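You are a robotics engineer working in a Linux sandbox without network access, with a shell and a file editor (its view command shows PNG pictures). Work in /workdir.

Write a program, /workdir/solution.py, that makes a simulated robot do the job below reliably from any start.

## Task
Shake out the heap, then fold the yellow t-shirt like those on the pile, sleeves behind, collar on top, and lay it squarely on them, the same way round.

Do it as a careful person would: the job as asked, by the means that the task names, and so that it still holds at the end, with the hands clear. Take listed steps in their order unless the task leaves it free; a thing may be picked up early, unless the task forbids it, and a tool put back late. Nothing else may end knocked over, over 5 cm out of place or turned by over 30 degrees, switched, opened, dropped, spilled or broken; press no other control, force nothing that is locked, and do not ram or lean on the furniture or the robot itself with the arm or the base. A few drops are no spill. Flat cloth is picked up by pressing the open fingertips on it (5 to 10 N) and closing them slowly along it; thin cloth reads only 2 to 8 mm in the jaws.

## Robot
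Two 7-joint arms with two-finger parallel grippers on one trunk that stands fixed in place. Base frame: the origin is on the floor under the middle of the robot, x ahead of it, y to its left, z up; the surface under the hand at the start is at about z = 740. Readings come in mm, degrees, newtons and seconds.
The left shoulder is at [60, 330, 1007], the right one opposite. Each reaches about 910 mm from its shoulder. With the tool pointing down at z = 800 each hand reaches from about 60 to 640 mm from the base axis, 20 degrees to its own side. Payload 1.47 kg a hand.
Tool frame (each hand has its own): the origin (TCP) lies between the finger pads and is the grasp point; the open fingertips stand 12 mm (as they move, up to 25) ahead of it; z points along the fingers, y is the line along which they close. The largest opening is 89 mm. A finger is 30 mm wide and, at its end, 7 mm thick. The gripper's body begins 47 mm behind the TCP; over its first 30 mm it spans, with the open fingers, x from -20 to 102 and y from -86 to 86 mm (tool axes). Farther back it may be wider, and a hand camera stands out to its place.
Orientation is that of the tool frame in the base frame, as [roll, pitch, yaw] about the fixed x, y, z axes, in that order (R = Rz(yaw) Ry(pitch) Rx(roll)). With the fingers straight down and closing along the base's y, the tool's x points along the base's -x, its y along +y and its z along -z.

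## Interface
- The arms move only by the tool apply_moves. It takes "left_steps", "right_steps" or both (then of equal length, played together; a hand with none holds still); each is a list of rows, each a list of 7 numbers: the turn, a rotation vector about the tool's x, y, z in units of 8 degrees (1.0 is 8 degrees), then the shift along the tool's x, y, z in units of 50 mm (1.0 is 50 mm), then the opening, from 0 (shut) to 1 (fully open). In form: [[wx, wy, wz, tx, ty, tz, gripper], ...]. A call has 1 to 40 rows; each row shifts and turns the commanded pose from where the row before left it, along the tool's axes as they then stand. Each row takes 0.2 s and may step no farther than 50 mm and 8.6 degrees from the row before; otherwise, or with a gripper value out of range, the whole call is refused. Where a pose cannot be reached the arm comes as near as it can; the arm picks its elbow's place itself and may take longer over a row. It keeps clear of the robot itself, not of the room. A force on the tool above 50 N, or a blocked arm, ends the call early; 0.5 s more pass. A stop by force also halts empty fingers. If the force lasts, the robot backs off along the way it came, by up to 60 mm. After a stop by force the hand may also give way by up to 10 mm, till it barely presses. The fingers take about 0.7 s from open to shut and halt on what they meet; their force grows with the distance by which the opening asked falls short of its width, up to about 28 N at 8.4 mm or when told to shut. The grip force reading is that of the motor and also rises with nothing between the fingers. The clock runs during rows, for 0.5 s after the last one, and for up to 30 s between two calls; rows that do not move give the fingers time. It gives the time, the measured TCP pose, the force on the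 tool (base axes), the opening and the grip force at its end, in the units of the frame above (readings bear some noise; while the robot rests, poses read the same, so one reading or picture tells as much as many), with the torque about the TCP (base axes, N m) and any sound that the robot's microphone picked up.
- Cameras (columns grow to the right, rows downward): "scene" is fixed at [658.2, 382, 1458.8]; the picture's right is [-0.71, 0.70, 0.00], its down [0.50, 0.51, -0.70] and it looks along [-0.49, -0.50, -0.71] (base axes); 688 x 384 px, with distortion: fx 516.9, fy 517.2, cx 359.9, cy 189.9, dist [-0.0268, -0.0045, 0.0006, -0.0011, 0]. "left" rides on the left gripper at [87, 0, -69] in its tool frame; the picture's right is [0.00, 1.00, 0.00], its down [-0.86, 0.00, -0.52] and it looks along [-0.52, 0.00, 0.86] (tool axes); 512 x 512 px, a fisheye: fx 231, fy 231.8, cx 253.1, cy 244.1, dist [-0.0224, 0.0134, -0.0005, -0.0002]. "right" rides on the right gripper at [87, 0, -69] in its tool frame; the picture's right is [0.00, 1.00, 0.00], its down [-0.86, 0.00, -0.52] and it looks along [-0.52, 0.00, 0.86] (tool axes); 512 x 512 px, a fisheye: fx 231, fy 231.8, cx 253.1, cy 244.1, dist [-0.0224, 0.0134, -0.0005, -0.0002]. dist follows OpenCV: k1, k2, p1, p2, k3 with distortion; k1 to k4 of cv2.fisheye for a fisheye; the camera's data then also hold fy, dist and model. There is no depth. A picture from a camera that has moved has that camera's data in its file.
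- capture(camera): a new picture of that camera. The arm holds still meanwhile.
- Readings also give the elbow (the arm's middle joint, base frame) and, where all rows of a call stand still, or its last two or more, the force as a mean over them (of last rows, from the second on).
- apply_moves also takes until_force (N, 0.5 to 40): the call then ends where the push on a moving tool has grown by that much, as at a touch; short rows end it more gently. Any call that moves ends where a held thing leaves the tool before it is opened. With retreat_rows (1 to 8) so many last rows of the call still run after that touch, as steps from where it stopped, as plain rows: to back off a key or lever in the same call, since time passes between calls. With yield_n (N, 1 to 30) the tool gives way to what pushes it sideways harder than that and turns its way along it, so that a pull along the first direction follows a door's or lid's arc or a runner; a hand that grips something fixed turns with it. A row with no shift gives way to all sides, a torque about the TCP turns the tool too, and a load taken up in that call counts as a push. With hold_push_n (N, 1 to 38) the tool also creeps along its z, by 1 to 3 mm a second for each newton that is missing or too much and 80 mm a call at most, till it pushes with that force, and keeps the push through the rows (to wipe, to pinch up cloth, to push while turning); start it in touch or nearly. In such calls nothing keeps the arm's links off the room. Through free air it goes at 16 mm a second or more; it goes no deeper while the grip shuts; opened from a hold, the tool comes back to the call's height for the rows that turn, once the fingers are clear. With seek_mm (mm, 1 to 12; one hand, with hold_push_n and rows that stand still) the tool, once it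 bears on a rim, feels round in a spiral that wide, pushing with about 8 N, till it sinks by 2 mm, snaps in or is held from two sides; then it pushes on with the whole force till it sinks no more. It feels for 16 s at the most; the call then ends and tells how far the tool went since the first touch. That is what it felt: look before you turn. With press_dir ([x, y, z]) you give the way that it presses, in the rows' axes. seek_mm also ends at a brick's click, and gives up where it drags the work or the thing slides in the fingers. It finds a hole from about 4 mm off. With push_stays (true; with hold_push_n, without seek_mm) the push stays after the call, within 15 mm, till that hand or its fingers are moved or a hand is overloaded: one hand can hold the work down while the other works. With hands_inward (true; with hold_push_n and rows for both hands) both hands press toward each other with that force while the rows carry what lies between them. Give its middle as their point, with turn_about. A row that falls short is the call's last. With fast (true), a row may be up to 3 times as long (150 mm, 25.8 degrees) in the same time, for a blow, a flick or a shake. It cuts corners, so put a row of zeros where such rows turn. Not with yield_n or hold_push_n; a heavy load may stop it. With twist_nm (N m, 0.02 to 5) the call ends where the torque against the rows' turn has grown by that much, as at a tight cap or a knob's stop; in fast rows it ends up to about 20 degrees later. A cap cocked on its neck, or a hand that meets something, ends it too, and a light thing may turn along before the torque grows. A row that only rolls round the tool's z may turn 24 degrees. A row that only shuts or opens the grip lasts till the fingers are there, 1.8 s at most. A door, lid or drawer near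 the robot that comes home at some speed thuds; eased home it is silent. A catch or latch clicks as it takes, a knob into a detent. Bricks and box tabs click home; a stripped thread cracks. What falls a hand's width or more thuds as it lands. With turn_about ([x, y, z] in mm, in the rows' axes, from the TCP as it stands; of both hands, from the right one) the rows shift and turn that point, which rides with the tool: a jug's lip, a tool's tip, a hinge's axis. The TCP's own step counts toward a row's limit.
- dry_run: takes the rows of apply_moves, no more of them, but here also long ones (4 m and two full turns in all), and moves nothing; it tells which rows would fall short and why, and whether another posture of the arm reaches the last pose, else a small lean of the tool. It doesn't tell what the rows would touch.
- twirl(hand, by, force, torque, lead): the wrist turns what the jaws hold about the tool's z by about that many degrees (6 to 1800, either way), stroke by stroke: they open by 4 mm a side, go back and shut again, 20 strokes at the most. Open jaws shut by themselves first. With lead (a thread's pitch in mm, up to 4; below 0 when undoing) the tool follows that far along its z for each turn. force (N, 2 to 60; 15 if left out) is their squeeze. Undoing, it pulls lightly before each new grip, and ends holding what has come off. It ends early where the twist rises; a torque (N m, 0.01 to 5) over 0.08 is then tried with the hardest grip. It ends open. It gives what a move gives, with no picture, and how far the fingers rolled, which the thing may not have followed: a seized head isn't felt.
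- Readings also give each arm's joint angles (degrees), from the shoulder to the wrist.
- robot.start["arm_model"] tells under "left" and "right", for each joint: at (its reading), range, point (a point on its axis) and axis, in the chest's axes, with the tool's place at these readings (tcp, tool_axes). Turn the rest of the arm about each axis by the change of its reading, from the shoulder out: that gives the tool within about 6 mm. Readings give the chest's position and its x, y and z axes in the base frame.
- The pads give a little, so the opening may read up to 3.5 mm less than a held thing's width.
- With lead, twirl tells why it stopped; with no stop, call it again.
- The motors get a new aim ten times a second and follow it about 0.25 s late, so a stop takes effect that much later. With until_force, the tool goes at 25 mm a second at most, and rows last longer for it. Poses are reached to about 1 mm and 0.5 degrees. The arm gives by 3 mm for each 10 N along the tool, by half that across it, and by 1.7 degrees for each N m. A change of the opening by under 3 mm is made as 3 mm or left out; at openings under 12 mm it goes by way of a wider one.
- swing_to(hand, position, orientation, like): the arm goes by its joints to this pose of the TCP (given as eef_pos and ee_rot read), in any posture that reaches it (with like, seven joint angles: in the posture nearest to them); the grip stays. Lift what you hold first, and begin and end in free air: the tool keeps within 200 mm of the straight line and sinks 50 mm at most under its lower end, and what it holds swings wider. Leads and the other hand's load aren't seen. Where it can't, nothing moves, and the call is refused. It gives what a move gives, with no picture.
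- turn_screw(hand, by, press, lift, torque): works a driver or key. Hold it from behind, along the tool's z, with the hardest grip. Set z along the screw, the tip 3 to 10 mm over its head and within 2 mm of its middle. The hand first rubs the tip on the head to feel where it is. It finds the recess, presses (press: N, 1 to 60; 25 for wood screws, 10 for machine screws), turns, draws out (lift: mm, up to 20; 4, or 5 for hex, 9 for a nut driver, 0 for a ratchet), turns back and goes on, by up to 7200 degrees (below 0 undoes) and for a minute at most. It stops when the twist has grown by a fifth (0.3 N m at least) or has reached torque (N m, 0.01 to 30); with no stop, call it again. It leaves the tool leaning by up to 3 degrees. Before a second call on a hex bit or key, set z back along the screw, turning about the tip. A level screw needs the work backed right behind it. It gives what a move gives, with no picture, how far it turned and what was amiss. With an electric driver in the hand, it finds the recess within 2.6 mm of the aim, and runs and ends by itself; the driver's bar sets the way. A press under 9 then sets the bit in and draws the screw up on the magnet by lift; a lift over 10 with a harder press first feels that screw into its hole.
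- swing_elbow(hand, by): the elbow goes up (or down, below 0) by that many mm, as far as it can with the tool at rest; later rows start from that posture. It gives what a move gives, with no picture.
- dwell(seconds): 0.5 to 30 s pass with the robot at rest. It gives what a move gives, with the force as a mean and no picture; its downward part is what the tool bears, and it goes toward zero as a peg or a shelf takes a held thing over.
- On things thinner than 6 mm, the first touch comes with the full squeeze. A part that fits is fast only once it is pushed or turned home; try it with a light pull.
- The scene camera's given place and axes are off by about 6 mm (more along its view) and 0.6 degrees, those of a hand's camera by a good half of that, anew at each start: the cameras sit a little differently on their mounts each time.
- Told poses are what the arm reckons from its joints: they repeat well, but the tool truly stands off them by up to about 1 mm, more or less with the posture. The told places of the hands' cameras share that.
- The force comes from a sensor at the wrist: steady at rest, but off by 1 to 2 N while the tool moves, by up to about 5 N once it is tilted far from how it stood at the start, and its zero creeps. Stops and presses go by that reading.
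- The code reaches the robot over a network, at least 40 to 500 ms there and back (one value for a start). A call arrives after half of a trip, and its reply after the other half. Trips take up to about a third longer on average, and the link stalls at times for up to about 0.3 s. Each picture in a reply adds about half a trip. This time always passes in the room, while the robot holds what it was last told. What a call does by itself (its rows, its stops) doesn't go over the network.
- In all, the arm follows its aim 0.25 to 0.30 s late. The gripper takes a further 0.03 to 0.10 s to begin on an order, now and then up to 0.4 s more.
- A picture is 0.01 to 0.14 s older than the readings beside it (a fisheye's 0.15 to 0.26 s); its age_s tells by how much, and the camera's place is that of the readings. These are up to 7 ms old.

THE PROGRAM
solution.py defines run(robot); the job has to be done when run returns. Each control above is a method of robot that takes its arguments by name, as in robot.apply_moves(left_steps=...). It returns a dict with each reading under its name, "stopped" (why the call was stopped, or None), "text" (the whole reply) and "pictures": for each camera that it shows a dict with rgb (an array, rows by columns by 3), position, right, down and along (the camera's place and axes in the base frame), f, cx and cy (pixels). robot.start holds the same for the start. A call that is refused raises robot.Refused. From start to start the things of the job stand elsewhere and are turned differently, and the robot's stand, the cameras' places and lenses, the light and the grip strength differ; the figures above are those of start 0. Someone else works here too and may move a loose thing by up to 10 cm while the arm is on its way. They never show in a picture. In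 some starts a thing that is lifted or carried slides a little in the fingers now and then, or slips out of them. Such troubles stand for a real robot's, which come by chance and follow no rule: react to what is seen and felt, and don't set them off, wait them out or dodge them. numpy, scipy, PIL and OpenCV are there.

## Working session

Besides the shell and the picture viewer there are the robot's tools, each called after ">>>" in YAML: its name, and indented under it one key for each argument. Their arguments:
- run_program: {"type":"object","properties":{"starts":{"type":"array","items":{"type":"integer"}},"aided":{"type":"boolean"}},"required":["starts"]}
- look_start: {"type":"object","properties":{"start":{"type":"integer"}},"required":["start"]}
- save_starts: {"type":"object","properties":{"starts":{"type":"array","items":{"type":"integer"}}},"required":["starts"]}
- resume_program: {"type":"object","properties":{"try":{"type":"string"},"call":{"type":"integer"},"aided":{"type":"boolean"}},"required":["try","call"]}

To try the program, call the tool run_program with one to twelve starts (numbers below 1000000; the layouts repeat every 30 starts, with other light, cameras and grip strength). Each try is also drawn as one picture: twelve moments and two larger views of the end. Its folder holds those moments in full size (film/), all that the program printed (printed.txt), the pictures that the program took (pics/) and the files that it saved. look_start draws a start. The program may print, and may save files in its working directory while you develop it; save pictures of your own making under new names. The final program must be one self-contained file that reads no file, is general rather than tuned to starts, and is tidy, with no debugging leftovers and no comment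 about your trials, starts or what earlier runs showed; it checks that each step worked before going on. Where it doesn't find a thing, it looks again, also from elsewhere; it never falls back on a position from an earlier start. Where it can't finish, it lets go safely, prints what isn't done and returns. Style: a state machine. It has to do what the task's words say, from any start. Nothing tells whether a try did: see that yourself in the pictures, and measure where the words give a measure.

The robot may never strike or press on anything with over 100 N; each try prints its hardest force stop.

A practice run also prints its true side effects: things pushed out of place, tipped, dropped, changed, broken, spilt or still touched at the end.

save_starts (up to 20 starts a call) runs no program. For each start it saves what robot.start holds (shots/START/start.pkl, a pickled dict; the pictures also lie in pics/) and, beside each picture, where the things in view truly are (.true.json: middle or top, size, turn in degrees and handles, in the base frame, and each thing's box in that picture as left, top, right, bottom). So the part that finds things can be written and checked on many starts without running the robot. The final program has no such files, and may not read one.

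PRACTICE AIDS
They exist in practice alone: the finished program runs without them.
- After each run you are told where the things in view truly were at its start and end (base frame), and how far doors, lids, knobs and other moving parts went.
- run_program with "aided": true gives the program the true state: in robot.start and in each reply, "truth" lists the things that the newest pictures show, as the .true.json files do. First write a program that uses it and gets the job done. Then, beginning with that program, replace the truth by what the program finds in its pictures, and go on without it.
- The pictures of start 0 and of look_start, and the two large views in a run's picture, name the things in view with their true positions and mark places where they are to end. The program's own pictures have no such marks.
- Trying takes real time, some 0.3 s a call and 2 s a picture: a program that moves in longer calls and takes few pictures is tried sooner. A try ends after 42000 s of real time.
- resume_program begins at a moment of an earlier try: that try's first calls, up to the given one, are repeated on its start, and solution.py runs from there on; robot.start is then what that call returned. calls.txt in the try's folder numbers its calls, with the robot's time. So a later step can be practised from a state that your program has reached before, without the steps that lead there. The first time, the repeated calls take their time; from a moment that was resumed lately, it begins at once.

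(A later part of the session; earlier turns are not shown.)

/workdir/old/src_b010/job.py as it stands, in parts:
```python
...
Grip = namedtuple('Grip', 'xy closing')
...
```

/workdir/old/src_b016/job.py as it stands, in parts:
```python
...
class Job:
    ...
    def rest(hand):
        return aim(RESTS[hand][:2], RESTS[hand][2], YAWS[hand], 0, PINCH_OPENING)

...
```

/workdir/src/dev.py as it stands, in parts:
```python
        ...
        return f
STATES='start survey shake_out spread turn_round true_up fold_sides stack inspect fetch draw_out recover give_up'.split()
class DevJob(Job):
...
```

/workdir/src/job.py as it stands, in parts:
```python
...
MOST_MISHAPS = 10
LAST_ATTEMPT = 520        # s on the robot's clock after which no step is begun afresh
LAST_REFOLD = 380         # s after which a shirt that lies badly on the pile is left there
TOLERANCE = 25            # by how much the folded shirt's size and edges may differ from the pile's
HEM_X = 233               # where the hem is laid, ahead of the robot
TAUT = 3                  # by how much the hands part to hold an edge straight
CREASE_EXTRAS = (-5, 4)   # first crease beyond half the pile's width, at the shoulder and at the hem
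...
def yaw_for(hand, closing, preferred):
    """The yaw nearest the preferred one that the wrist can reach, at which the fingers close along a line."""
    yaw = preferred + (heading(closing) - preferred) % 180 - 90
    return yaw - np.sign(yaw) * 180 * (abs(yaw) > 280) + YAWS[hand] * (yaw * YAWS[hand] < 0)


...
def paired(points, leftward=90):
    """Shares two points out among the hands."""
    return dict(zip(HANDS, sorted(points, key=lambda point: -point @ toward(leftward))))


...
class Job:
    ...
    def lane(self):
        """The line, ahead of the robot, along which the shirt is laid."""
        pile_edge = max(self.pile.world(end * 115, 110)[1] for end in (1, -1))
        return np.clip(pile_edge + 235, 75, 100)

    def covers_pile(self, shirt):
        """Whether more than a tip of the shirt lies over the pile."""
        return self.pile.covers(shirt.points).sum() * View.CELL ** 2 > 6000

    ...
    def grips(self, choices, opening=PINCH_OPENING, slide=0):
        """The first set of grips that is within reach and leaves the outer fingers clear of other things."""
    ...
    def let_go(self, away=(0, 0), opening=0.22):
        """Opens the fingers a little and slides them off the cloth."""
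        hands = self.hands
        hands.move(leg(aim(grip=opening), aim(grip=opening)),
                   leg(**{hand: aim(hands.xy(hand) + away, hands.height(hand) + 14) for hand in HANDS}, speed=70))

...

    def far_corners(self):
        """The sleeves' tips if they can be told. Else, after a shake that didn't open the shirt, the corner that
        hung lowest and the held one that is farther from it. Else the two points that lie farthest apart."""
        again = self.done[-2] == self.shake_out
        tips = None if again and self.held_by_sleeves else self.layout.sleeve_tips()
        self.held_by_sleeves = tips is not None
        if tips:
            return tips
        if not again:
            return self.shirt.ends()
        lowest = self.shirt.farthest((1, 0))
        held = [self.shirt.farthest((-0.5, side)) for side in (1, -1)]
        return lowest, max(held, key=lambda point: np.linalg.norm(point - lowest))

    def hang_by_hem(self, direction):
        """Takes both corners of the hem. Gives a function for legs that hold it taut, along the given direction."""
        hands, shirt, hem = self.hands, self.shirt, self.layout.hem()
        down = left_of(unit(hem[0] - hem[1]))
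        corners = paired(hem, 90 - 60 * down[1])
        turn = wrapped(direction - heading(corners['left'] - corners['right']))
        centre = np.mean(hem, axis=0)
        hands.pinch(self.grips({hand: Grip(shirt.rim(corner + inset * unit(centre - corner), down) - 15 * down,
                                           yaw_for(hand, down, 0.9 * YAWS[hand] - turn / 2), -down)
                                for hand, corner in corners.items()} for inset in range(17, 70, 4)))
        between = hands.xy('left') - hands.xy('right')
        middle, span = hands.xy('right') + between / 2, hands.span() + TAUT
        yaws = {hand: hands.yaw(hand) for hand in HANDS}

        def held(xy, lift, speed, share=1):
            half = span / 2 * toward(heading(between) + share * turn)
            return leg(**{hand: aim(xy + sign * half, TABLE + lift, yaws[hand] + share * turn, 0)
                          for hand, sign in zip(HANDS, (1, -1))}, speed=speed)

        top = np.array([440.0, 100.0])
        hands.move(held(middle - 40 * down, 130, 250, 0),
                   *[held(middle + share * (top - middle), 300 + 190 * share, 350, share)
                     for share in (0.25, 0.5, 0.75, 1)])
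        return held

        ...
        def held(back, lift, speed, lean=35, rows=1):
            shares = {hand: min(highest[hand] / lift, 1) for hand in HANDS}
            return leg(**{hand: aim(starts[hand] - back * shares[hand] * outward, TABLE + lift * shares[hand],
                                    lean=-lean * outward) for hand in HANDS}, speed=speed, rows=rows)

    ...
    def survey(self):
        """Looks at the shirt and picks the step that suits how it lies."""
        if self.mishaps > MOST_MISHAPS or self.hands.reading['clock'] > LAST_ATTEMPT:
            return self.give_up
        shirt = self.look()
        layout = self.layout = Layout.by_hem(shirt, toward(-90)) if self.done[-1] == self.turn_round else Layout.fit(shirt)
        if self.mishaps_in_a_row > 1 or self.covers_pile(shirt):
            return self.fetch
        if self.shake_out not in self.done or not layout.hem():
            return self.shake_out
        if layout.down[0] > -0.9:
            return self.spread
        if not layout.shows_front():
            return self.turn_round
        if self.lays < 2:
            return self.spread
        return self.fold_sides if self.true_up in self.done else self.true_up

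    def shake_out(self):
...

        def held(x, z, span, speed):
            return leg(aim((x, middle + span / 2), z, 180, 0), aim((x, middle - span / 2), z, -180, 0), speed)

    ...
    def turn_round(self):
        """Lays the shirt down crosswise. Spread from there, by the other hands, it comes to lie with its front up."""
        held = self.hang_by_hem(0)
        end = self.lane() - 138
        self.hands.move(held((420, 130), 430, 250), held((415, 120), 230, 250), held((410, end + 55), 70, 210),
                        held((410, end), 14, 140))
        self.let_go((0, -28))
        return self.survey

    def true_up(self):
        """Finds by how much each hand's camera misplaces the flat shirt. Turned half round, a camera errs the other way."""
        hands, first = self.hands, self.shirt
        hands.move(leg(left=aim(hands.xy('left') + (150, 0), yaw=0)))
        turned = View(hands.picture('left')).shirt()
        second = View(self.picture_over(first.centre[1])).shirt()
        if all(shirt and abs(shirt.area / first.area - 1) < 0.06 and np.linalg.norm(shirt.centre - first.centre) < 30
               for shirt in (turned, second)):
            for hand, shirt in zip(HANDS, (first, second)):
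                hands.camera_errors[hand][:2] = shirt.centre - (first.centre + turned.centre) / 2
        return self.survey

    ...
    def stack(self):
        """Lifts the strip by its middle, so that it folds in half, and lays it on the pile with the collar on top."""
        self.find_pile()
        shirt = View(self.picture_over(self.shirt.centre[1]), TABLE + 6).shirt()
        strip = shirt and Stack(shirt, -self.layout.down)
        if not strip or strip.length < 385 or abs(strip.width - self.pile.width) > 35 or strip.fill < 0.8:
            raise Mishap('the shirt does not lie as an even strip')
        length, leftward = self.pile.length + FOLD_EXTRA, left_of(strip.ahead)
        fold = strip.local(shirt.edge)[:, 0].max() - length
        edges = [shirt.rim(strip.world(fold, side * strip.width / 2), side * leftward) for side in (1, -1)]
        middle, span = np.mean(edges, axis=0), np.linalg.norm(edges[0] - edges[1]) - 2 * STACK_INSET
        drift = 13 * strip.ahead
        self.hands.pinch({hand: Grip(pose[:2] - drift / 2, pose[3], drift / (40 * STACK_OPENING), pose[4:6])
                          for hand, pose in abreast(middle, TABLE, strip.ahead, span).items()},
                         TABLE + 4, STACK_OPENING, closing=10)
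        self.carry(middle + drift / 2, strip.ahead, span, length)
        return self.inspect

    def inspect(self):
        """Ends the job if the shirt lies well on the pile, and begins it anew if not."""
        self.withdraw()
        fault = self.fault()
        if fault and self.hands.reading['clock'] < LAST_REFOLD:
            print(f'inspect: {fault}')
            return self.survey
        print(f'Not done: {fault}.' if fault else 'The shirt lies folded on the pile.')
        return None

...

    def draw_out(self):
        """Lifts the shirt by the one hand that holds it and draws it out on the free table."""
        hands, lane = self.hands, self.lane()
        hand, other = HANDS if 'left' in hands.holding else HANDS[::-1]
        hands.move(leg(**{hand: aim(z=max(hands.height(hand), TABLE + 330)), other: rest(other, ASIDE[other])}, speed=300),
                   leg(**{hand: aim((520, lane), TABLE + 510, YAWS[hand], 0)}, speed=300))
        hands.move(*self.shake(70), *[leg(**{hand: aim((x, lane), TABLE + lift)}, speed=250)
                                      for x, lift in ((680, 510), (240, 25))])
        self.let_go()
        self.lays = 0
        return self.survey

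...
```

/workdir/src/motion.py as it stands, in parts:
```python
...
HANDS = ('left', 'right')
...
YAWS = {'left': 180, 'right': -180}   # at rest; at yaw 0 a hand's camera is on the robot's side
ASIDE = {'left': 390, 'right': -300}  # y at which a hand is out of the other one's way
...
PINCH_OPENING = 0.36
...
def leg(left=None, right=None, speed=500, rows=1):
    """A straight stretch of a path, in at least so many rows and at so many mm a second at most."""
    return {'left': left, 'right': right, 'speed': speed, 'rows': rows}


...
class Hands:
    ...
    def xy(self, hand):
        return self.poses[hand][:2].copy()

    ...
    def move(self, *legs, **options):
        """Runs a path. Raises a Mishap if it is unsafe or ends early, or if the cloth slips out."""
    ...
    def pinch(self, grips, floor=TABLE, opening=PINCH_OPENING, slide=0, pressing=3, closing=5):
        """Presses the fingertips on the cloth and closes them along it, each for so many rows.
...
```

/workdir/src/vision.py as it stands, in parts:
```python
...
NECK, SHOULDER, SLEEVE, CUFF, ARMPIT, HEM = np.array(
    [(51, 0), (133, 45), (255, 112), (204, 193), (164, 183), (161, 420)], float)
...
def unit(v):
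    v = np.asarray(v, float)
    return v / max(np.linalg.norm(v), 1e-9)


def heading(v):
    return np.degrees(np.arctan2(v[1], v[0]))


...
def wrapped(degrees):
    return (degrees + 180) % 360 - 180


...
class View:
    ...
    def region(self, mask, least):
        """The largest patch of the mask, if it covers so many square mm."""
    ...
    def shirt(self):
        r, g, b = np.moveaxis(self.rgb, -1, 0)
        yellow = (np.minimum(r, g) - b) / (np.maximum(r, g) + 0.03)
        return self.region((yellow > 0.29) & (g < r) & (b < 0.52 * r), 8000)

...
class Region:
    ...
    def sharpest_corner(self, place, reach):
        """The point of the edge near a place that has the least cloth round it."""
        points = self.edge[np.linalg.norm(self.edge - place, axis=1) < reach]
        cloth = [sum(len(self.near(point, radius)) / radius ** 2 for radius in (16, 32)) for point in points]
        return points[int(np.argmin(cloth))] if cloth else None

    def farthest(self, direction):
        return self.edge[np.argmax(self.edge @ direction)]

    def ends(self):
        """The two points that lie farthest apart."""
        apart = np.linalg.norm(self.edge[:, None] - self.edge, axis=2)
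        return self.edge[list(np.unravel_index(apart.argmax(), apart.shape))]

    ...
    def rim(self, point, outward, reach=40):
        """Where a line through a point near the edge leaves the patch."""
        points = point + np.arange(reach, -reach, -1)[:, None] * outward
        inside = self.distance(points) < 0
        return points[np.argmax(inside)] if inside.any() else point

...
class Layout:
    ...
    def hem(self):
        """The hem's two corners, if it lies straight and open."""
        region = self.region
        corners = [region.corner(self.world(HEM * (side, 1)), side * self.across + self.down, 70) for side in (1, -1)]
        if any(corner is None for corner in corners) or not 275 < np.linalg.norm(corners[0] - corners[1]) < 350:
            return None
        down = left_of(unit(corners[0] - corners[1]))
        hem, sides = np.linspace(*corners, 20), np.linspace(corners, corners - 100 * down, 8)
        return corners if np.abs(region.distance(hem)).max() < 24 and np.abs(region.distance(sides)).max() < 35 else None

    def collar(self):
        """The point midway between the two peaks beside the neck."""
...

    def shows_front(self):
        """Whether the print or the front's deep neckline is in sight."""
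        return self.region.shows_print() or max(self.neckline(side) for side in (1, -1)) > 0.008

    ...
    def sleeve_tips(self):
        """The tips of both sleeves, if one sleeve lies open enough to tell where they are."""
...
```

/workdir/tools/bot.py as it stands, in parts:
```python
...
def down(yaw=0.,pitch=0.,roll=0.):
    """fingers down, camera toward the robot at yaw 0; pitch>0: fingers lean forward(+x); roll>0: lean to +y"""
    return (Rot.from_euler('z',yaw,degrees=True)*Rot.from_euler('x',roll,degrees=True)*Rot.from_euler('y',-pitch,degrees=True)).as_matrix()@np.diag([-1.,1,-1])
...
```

View /workdir/tmp/v.png

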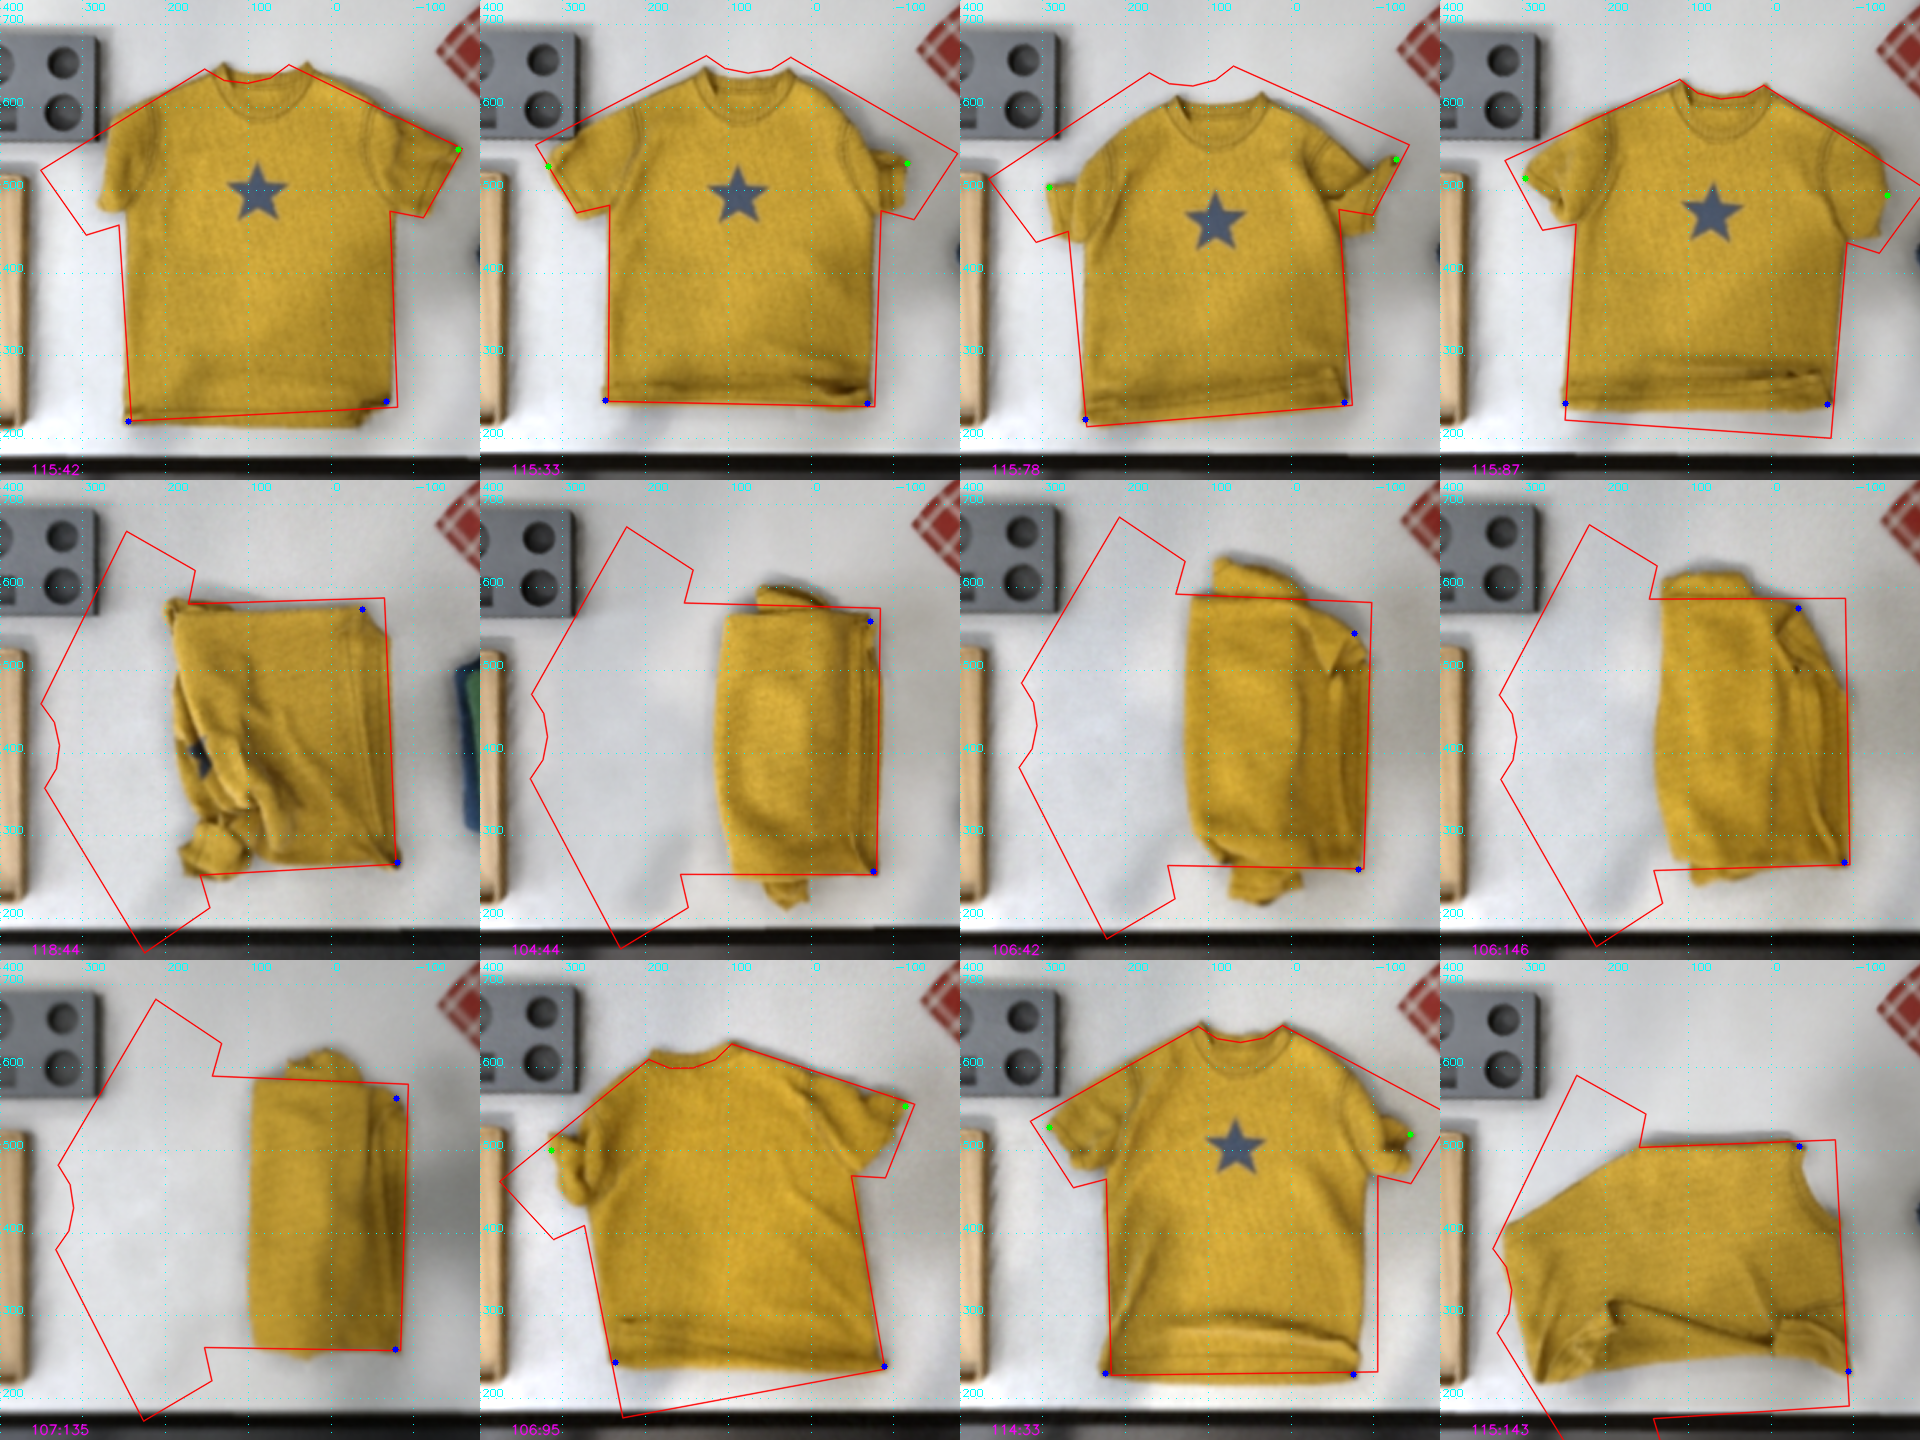

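View /workdir/tmp/a.png

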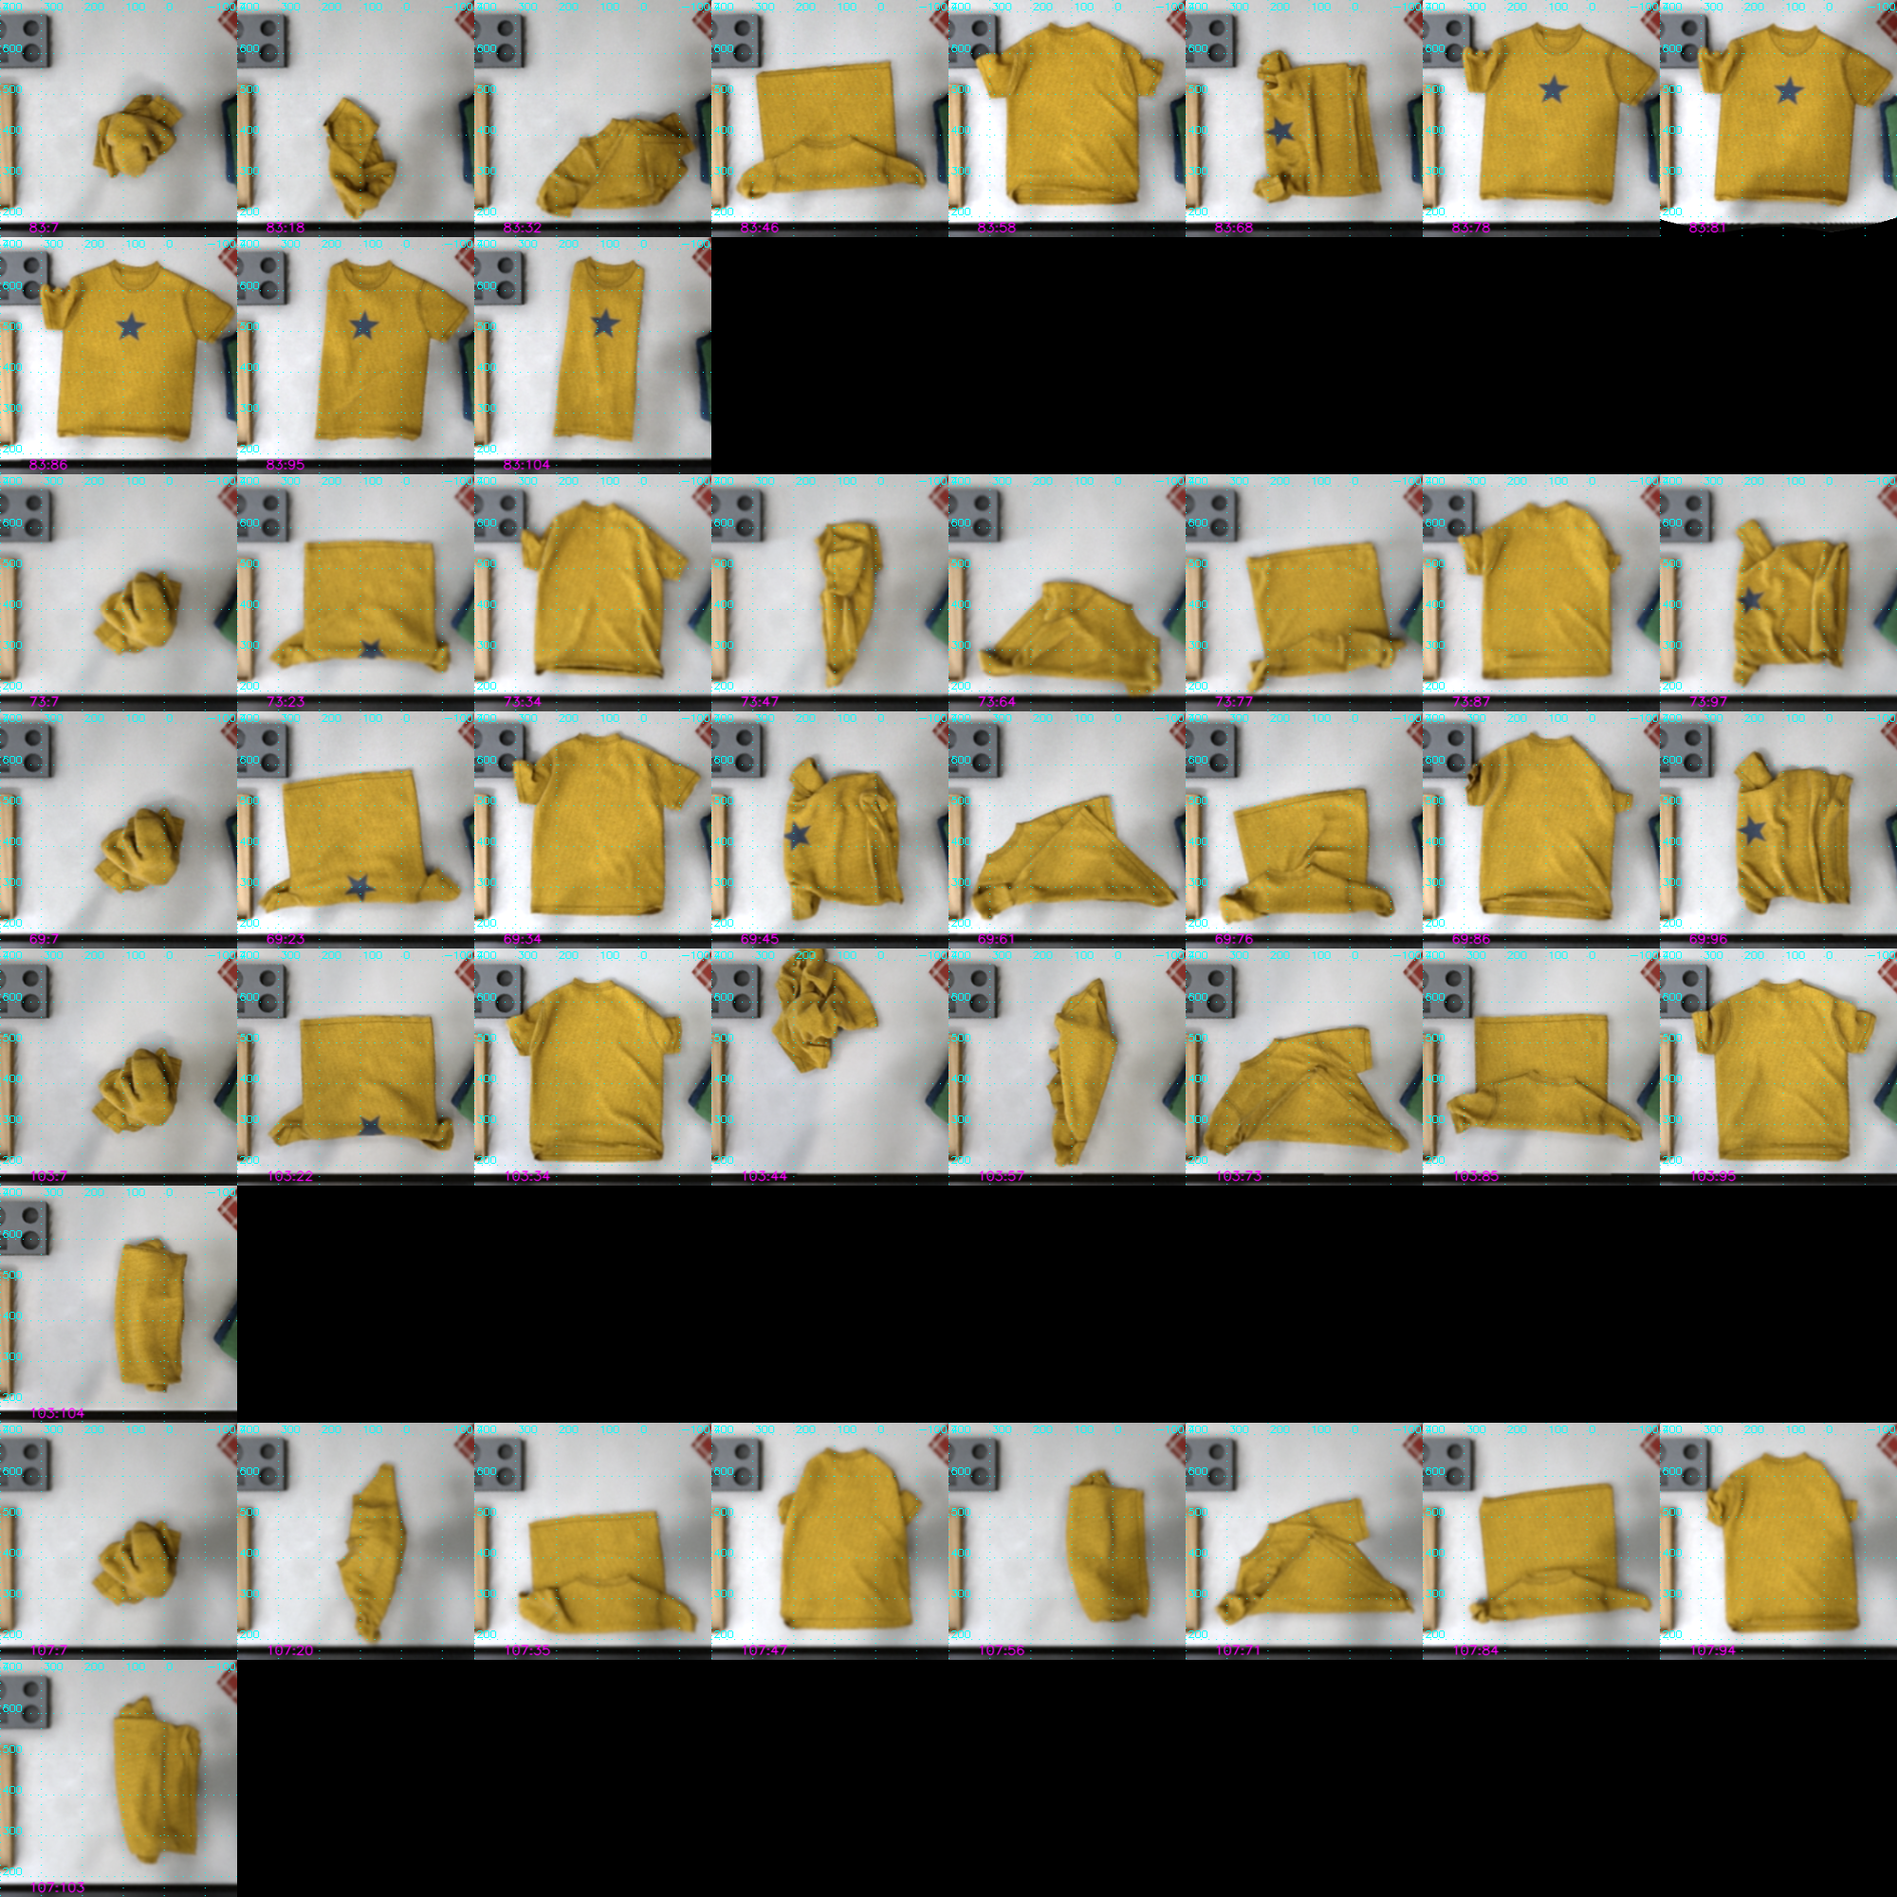

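```bash
cd /workdir && cp -r src old/src_v2 && python - <<'E'
p='src/vision.py'; s=open(p).read()
s=s.replace("np.abs(region.distance(hem)).max() < 24 and","np.abs(region.distance(hem)).max() < 31 and")
s=s.replace('''    def shows_front(self):
''','''    def is_full_length(self):
        """Whether the hem lies as far from the collar as it does when it isn't rolled up."""
        return np.linalg.norm(self.collar() - np.mean(self.hem(), axis=0)) > HEM[1] - 20

    def shows_front(self):
''')
open(p,'w').write(s)

p='src/job.py'; s=open(p).read()
s=s.replace("LAST_ATTEMPT = 520 ","LAST_ATTEMPT = 600 ")
s=s.replace("LAST_REFOLD = 380         # s after which a shirt that lies badly on the pile is left there","LAST_REFOLD = 380         # s after which there is no time to shake the shirt out again for a better fold")
s=s.replace("TAUT = 3  ","HEM_OPENING = 0.42        # wide enough for the outer finger to come down beside the hem\nTAUT = 3  ")
a=s.index("    def far_corners(self):"); b=s.index("    def hang_by_hem")
s=s[:a]+'''    def corner_grip(self, hand, tip, depth, turn=0):
        """A grip so deep in a corner of the shirt, from which the hand can turn by so much."""
        inward = self.shirt.inward(tip)
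        return Grip(tip + depth * inward, yaw_for(hand, inward, YAWS[hand] - turn), inward)

'''+s[b:]
old=s[s.index("        hands.pinch(self.grips({hand: Grip(shirt.rim(corner"):s.index("        between = hands.xy('left')")]
s=s.replace(old,'''        choices = ({hand: Grip(shirt.rim(corner + inset * unit(centre - corner), down) - 9 * down,
                               yaw_for(hand, down, 0.9 * YAWS[hand] - turn / 2), -down)
                    for hand, corner in corners.items()} for inset in range(17, 70, 4))
        hands.pinch(self.grips(choices, HEM_OPENING), opening=HEM_OPENING)
''')
a=s.index("        if self.shake_out not in self.done or not layout.hem():"); b=s.index("        def held(x, z, span, speed):")
s=s[:a]+'''        if self.shake_out not in self.done:
            return self.shake_out
        if not layout.hem():
            tangled = self.done[-1] == self.shake_out and (self.held_by_sleeves or not layout.sleeve_tips())
            return self.dangle if tangled else self.shake_out
        if self.true_up not in self.done:
            return self.true_up
        if layout.down[0] > -0.9:
            return self.spread
        if not layout.shows_front():
            return self.turn_round
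        if self.lays < 2:
            return self.spread
        return self.fold_sides if layout.is_full_length() or self.is_late() else self.shake_out

    def shake_out(self):
        """Takes the shirt by its sleeves or else by its farthest ends, shakes it and draws it onto the table."""
        hands, middle, sleeves = self.hands, self.lane(), self.layout.sleeve_tips()
        corners = sleeves or self.shirt.ends()
        self.held_by_sleeves, self.lays = bool(sleeves), 0
        untouched = self.shake_out not in self.done and self.draw_out not in self.done
        shallowest, opening = (13, PINCH_OPENING) if sleeves or untouched else (24, 0.55)

        def choices():
            for depth in range(shallowest, 80, 3):
                for leftward in (90, 60, 120):
                    tips = paired(corners, leftward)
                    turn = wrapped(90 - heading(tips['left'] - tips['right']))
                    yield {hand: self.corner_grip(hand, tip, depth, turn) for hand, tip in tips.items()}

'''+s[b:]
s=s.replace('''    def draw_out(self):
''','''    def dangle(self):
        """Takes the corner that hung lowest with one hand. A shirt that hangs from one corner untwists."""
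        tip = self.shirt.sharpest_corner(self.shirt.farthest((1, 0)), 40)
        hand, other = HANDS if tip[1] > 0 else HANDS[::-1]
        self.hands.move(leg(**{other: rest(other, ASIDE[other])}))
        choices = ({hand: self.corner_grip(hand, tip, depth)} for depth in range(13, 80, 3))
        self.hands.pinch(self.grips(choices, slide=12), slide=12)
        return self.draw_out

    def draw_out(self):
''')
s=s.replace('''    def covers_pile(self, shirt):
''','''    def is_late(self):
        return self.hands.reading['clock'] > LAST_REFOLD

    def covers_pile(self, shirt):
''')
s=s.replace("if fault and self.hands.reading['clock'] < LAST_REFOLD:","if fault and not self.is_late():")
s=s.replace("np.linalg.norm(shirt.centre - first.centre) < 30","np.linalg.norm(shirt.centre - first.centre) < 24")
s=s.replace("strip.length < 385","strip.length < 375").replace("self.let_go((0, -28))","self.let_go((0, -30))")
open(p,'w').write(s)
p='src/dev.py'; s=open(p).read()
s=s.replace("fetch draw_out","fetch dangle draw_out")
open(p,'w').write(s)
E
diff old/src_v2/job.py src/job.py; cat tools/mock.py; cat tmp/m7.py
```

```text
7,8c7,8
< LAST_ATTEMPT = 520        # s on the robot's clock after which no step is begun afresh
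< LAST_REFOLD = 380         # s after which a shirt that lies badly on the pile is left there
---
> LAST_ATTEMPT = 600        # s on the robot's clock after which no step is begun afresh
> LAST_REFOLD = 380         # s after which there is no time to shake the shirt out again for a better fold
10a11
> HEM_OPENING = 0.42        # wide enough for the outer finger to come down beside the hem
130a132,134
>     def is_late(self):
>         return self.hands.reading['clock'] > LAST_REFOLD
> 
168,180c172,175
<     def far_corners(self):
<         """The sleeves' tips if they can be told. Else, after a shake that didn't open the shirt, the corner that
<         hung lowest and the held one that is farther from it. Else the two points that lie farthest apart."""
<         again = self.done[-2] == self.shake_out
<         tips = None if again and self.held_by_sleeves else self.layout.sleeve_tips()
<         self.held_by_sleeves = tips is not None
<         if tips:
<             return tips
<         if not again:
<             return self.shirt.ends()
<         lowest = self.shirt.farthest((1, 0))
<         held = [self.shirt.farthest((-0.5, side)) for side in (1, -1)]
<         return lowest, max(held, key=lambda point: np.linalg.norm(point - lowest))
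---
>     def corner_grip(self, hand, tip, depth, turn=0):
>         """A grip so deep in a corner of the shirt, from which the hand can turn by so much."""
>         inward = self.shirt.inward(tip)
>         return Grip(tip + depth * inward, yaw_for(hand, inward, YAWS[hand] - turn), inward)
189,191c184,187
<         hands.pinch(self.grips({hand: Grip(shirt.rim(corner + inset * unit(centre - corner), down) - 15 * down,
<                                            yaw_for(hand, down, 0.9 * YAWS[hand] - turn / 2), -down)
<                                 for hand, corner in corners.items()} for inset in range(17, 70, 4)))
---
>         choices = ({hand: Grip(shirt.rim(corner + inset * unit(centre - corner), down) - 9 * down,
>                                yaw_for(hand, down, 0.9 * YAWS[hand] - turn / 2), -down)
>                     for hand, corner in corners.items()} for inset in range(17, 70, 4))
>         hands.pinch(self.grips(choices, HEM_OPENING), opening=HEM_OPENING)
287c283
<         if self.shake_out not in self.done or not layout.hem():
---
>         if self.shake_out not in self.done:
288a285,289
>         if not layout.hem():
>             tangled = self.done[-1] == self.shake_out and (self.held_by_sleeves or not layout.sleeve_tips())
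>             return self.dangle if tangled else self.shake_out
>         if self.true_up not in self.done:
>             return self.true_up
295c296
<         return self.fold_sides if self.true_up in self.done else self.true_up
---
>         return self.fold_sides if layout.is_full_length() or self.is_late() else self.shake_out
298,300c299,302
<         """Takes the shirt by two far corners, shakes it between them and draws it onto the table."""
<         hands, shirt, middle = self.hands, self.shirt, self.lane()
<         corners, self.lays = self.far_corners(), 0
---
>         """Takes the shirt by its sleeves or else by its farthest ends, shakes it and draws it onto the table."""
>         hands, middle, sleeves = self.hands, self.lane(), self.layout.sleeve_tips()
>         corners = sleeves or self.shirt.ends()
>         self.held_by_sleeves, self.lays = bool(sleeves), 0
302c304
<         shallowest, opening = (13, PINCH_OPENING) if self.held_by_sleeves or untouched else (24, 0.55)
---
>         shallowest, opening = (13, PINCH_OPENING) if sleeves or untouched else (24, 0.55)
309,310c311
<                     yield {hand: Grip(tip + depth * shirt.inward(tip), yaw_for(hand, shirt.inward(tip), YAWS[hand] - turn),
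<                                       shirt.inward(tip)) for hand, tip in tips.items()}
---
>                     yield {hand: self.corner_grip(hand, tip, depth, turn) for hand, tip in tips.items()}
340c341
<         self.let_go((0, -28))
---
>         self.let_go((0, -30))
349c350
<         if all(shirt and abs(shirt.area / first.area - 1) < 0.06 and np.linalg.norm(shirt.centre - first.centre) < 30
---
>         if all(shirt and abs(shirt.area / first.area - 1) < 0.06 and np.linalg.norm(shirt.centre - first.centre) < 24
369c370
<         if not strip or strip.length < 385 or abs(strip.width - self.pile.width) > 35 or strip.fill < 0.8:
---
>         if not strip or strip.length < 375 or abs(strip.width - self.pile.width) > 35 or strip.fill < 0.8:
386c387
<         if fault and self.hands.reading['clock'] < LAST_REFOLD:
---
>         if fault and not self.is_late():
407a409,417
> 
>     def dangle(self):
>         """Takes the corner that hung lowest with one hand. A shirt that hangs from one corner untwists."""
>         tip = self.shirt.sharpest_corner(self.shirt.farthest((1, 0)), 40)
>         hand, other = HANDS if tip[1] > 0 else HANDS[::-1]
>         self.hands.move(leg(**{other: rest(other, ASIDE[other])}))
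>         choices = ({hand: self.corner_grip(hand, tip, depth)} for depth in range(13, 80, 3))
>         self.hands.pinch(self.grips(choices, slide=12), slide=12)
>         return self.draw_out
import sys,pickle,json; sys.path.insert(0,'/workdir/src'); sys.path.insert(0,'/workdir/tools')
from dev import *; from show import load
piles={p[0]:p[1:] for p in json.load(open('/workdir/tmp/piles.json'))}
real=View.__init__
def init(s,p,height=TABLE+2):
    s.front=p.get('front')
    if 'polys' not in p: return real(s,p,height)
    s.xy=np.moveaxis(np.indices(s.SHAPE),0,-1)*s.CELL+s.ORIGIN; s.seen=np.ones(s.SHAPE,bool); s.rgb=np.ones(s.SHAPE+(3,),'f4')
    for P,c in p['polys']: cv2.fillPoly(s.rgb,[np.round((np.array(P)-s.ORIGIN)/s.CELL)[:,::-1].astype('i4')],c)
View.__init__=init
Layout.shows_front=lambda s: bool(s.region.view.front)
Region.shows_print=lambda s: True
Y=(.7,.55,.2); G=(.3,.46,.32)
def folded(c,a):
    a=np.array(a); return c+np.array([(111,51),(92,0),(111,-51),(90,-92),(-111,-92),(-111,92),(90,92)])@np.array([a,left_of(a)])
def clipped(c,lo,hi):
    P=along(OUTLINE,2); P=P[(P[:,0]>lo)&(P[:,0]<hi)]; return c+P
def dstate(L,Rr,S=False):
    a,b=SLEEVE*(-1,1),(SLEEVE if S else HEM); P=along(OUTLINE,2); e=unit(b-a); n=left_of(e)*(1 if S else -1)
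    P=P[(P-a)@n>-1]; E=unit(L-Rr); N=-left_of(E)
    return Rr-15*E+((P-a)@e)[:,None]*E+((P-a)@n)[:,None]*N
class Mock:
    class Refused(Exception): pass
    def __init__(s,n,S=False):
        s.start=pickle.load(open(f'/workdir/shots/{n}/start.pkl','rb')); s.n=n; s.t=0; s.S=S
        s.A={h:Arm(s.start['arm_model'][h],np.array([0,0,1007])) for h in HANDS}
        s.q={h:np.array(s.start[h+'_joint angles']) for h in HANDS}; s.c={h:s.A[h].forward(s.q[h])[:2] for h in HANDS}; s.g={h:1 for h in HANDS}
        s.phase=0; s.job=None; s.off=0; s.heap=None; s.slip=None; s.calls=0; s.empty=set(); s.low=1e9; s.released={}
    def reply(s):
        pass
        d=dict(clock=s.t,stopped=None,text='')
        for h in HANDS:
            p,R,P,_=s.A[h].forward(s.q[h])
            d.update({h+'_eef_pos':p,h+'_ee_rot':Rotation.from_matrix(R).as_euler('xyz',True),h+'_wrist_force':[0],h+'_finger_gap':max(0 if h in s.empty else 3.5,89*s.g[h]),h+'_joint angles':s.q[h]})
        return d
    def swing_to(s,hand,position,orientation,like):
        s.q[hand]=np.array(like); s.c[hand]=s.A[hand].forward(s.q[hand])[:2]; s.t+=1.8; return s.reply()
    def apply_moves(s,fast=False,hold_push_n=None,until_force=None,**k):
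        s.calls+=1; s.closed=getattr(s,'closed',[])+[s.calls]*bool(s.g['left']==0 and not hold_push_n); cut=None; s.empty={h for h in s.empty if s.g[h]==0}
        if s.slip and s.calls==s.slip[0] and s.g[s.slip[1]]==0 and not hold_push_n: cut=s.slip[2]; s.empty.add(s.slip[1]); s.slipped=True
        for h in HANDS:
            rows=k.get(h+'_steps'); 
            if rows and cut: rows=rows[:max(1,int(cut*len(rows)))]
            if not rows: continue
            if until_force: rows=rows[:-1] or rows
            assert len(rows)<=40; n=len(rows); p,R=s.c[h]; m=3 if fast else 1; assert not(fast and hold_push_n)
            if hold_push_n: p=p-(0,0,4)
            for w in np.array(rows):
                assert np.linalg.norm(w[:3])*8<=8.6*m and np.linalg.norm(w[3:6])<=m and 0<=w[6]<=1,w
                if s.g[h]==0 and w[6]>0: s.released[h]=p[:2]
                p=p+R@w[3:6]*50; R=R@Rotation.from_rotvec(w[:3]*8,degrees=True).as_matrix(); s.q[h]=s.A[h].follow(s.q[h],p,R); s.g[h]=w[6]
                e=np.linalg.norm(s.A[h].forward(s.q[h])[0]-p)
                if e>1: log('   IK',h,e)
            s.c[h]=(p,R)
        s.t+=n*.2+.8; return s.reply()
    def capture(s,camera):
        R='/workdir/runs/'; x,y,hd=piles[s.n]; pile=(folded(np.array([x,y]),toward(hd)),G)
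        edge=max((np.array([x,y])+e*115*toward(hd)+110*toward(hd+90))[1] for e in(1,-1)); c=np.clip(edge+235,75,100)
        fr=traceback.extract_stack(); names=[f.name for f in fr]
        def F(lo=-999,hi=999):
            P=along(OUTLINE,2); P=P[(P[:,0]>lo)&(P[:,0]<hi)]; return np.c_[HEM_X+420-P[:,1],c+P[:,0]]
        rect=lambda x0,x1,y0,y1:[(x0,y0),(x1,y0),(x1,y1),(x0,y1)]
        T=(rect(223,523,362,612),(.9,.75,.5)); K=(rect(563,687,279,435),(.4,.4,.4)); sc=lambda *P,**k:dict(polys=[pile,T,K]+[(p,Y) for p in P],**k)
        st=[x for x in s.job.states if x in('so','spr','tr','fs','sta','do','ins')]; last=st[-1] if st else None
        if camera=='scene': p=None
        elif 'find_pile' in names: p=dict(polys=[pile])
        elif 'tuck' in names: s.sides=getattr(s,'sides',0)+1; p=sc(F(hi=90) if s.sides%2==1 else F(-90,90))
        elif 'stack' in names: p=sc(F(-90,90))
        elif 'fault' in names or last=='ins': p=dict(polys=[(pile[0]+(0,s.off),Y)]); s.off=0 if 'fetch' in names else s.off
        elif last in(None,'do'): p=s.heap and sc(s.heap()) or load(sorted(__import__('glob').glob(R+'010_start%d/pics/*_left.png'%(12+s.n%2)))[1]); s.sides=0
        elif last=='so': p=sc(rect(250,515,c-160,c+160),rect(250,300,c-220,c+220))
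        elif last=='tr': p=sc(rect(250,570,-55,200),rect(200,560,170,260))
        else: p=sc(F(),front=not(s.S and 'tr' not in st))
        return dict(s.reply(),pictures={camera:p and {'position':np.zeros(3),**p}})
if __name__=='__main__':
    o=eval('dict(%s)'%(sys.argv[2] if len(sys.argv)>2 else ''))
    go(Mock(int(sys.argv[1]),o.get('S')),**o)
"""random heaps in the mock: can shake_out take them?"""
import sys,io,contextlib,re; sys.path.insert(0,'tools'); sys.path.insert(0,'.')
from mock import *
rng=np.random.default_rng(int(sys.argv[1]))
for k in range(int(sys.argv[2])):
    while 1:
        a=np.array([rng.uniform(240,660),rng.uniform(-130,300)]); b=np.array([rng.uniform(240,660),rng.uniform(-130,300)])
        if 230<np.linalg.norm(a-b)<520: break
    nrm=left_of(unit(b-a)); f=rng.uniform(.25,.75); m=a+f*(b-a)
    P=np.array([a,m+rng.uniform(20,110)*nrm,b,m-rng.uniform(20,110)*nrm])
    M=Mock(3); M.heap=lambda:P
    lim=[]
    class K(DevJob):
        def survey(s):
            if 'so' in s.states: raise Stop()
            return super().survey()
    real=M.reply
    def rep():
        lim.append([M.q['left'][6],M.q['right'][6]]); return real()
    M.reply=rep
    with contextlib.redirect_stdout(io.StringIO()) as f: go(M,K,limit=400,snap=0,fails=0)
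    t=f.getvalue(); ms=np.array([eval(x) for x in re.findall(r' m(\[.*?\])',t)])
    print(r(a),r(b),t.splitlines()[-1][:60],ms.min(0),'j7',r(np.min(lim,0)),r(np.max(lim,0)),*re.findall(r'MARGIN (\[.*?\] rows.*?of \d+)',t)[-1:],*re.findall(r'IK.*',t)[:1],flush=True)
```

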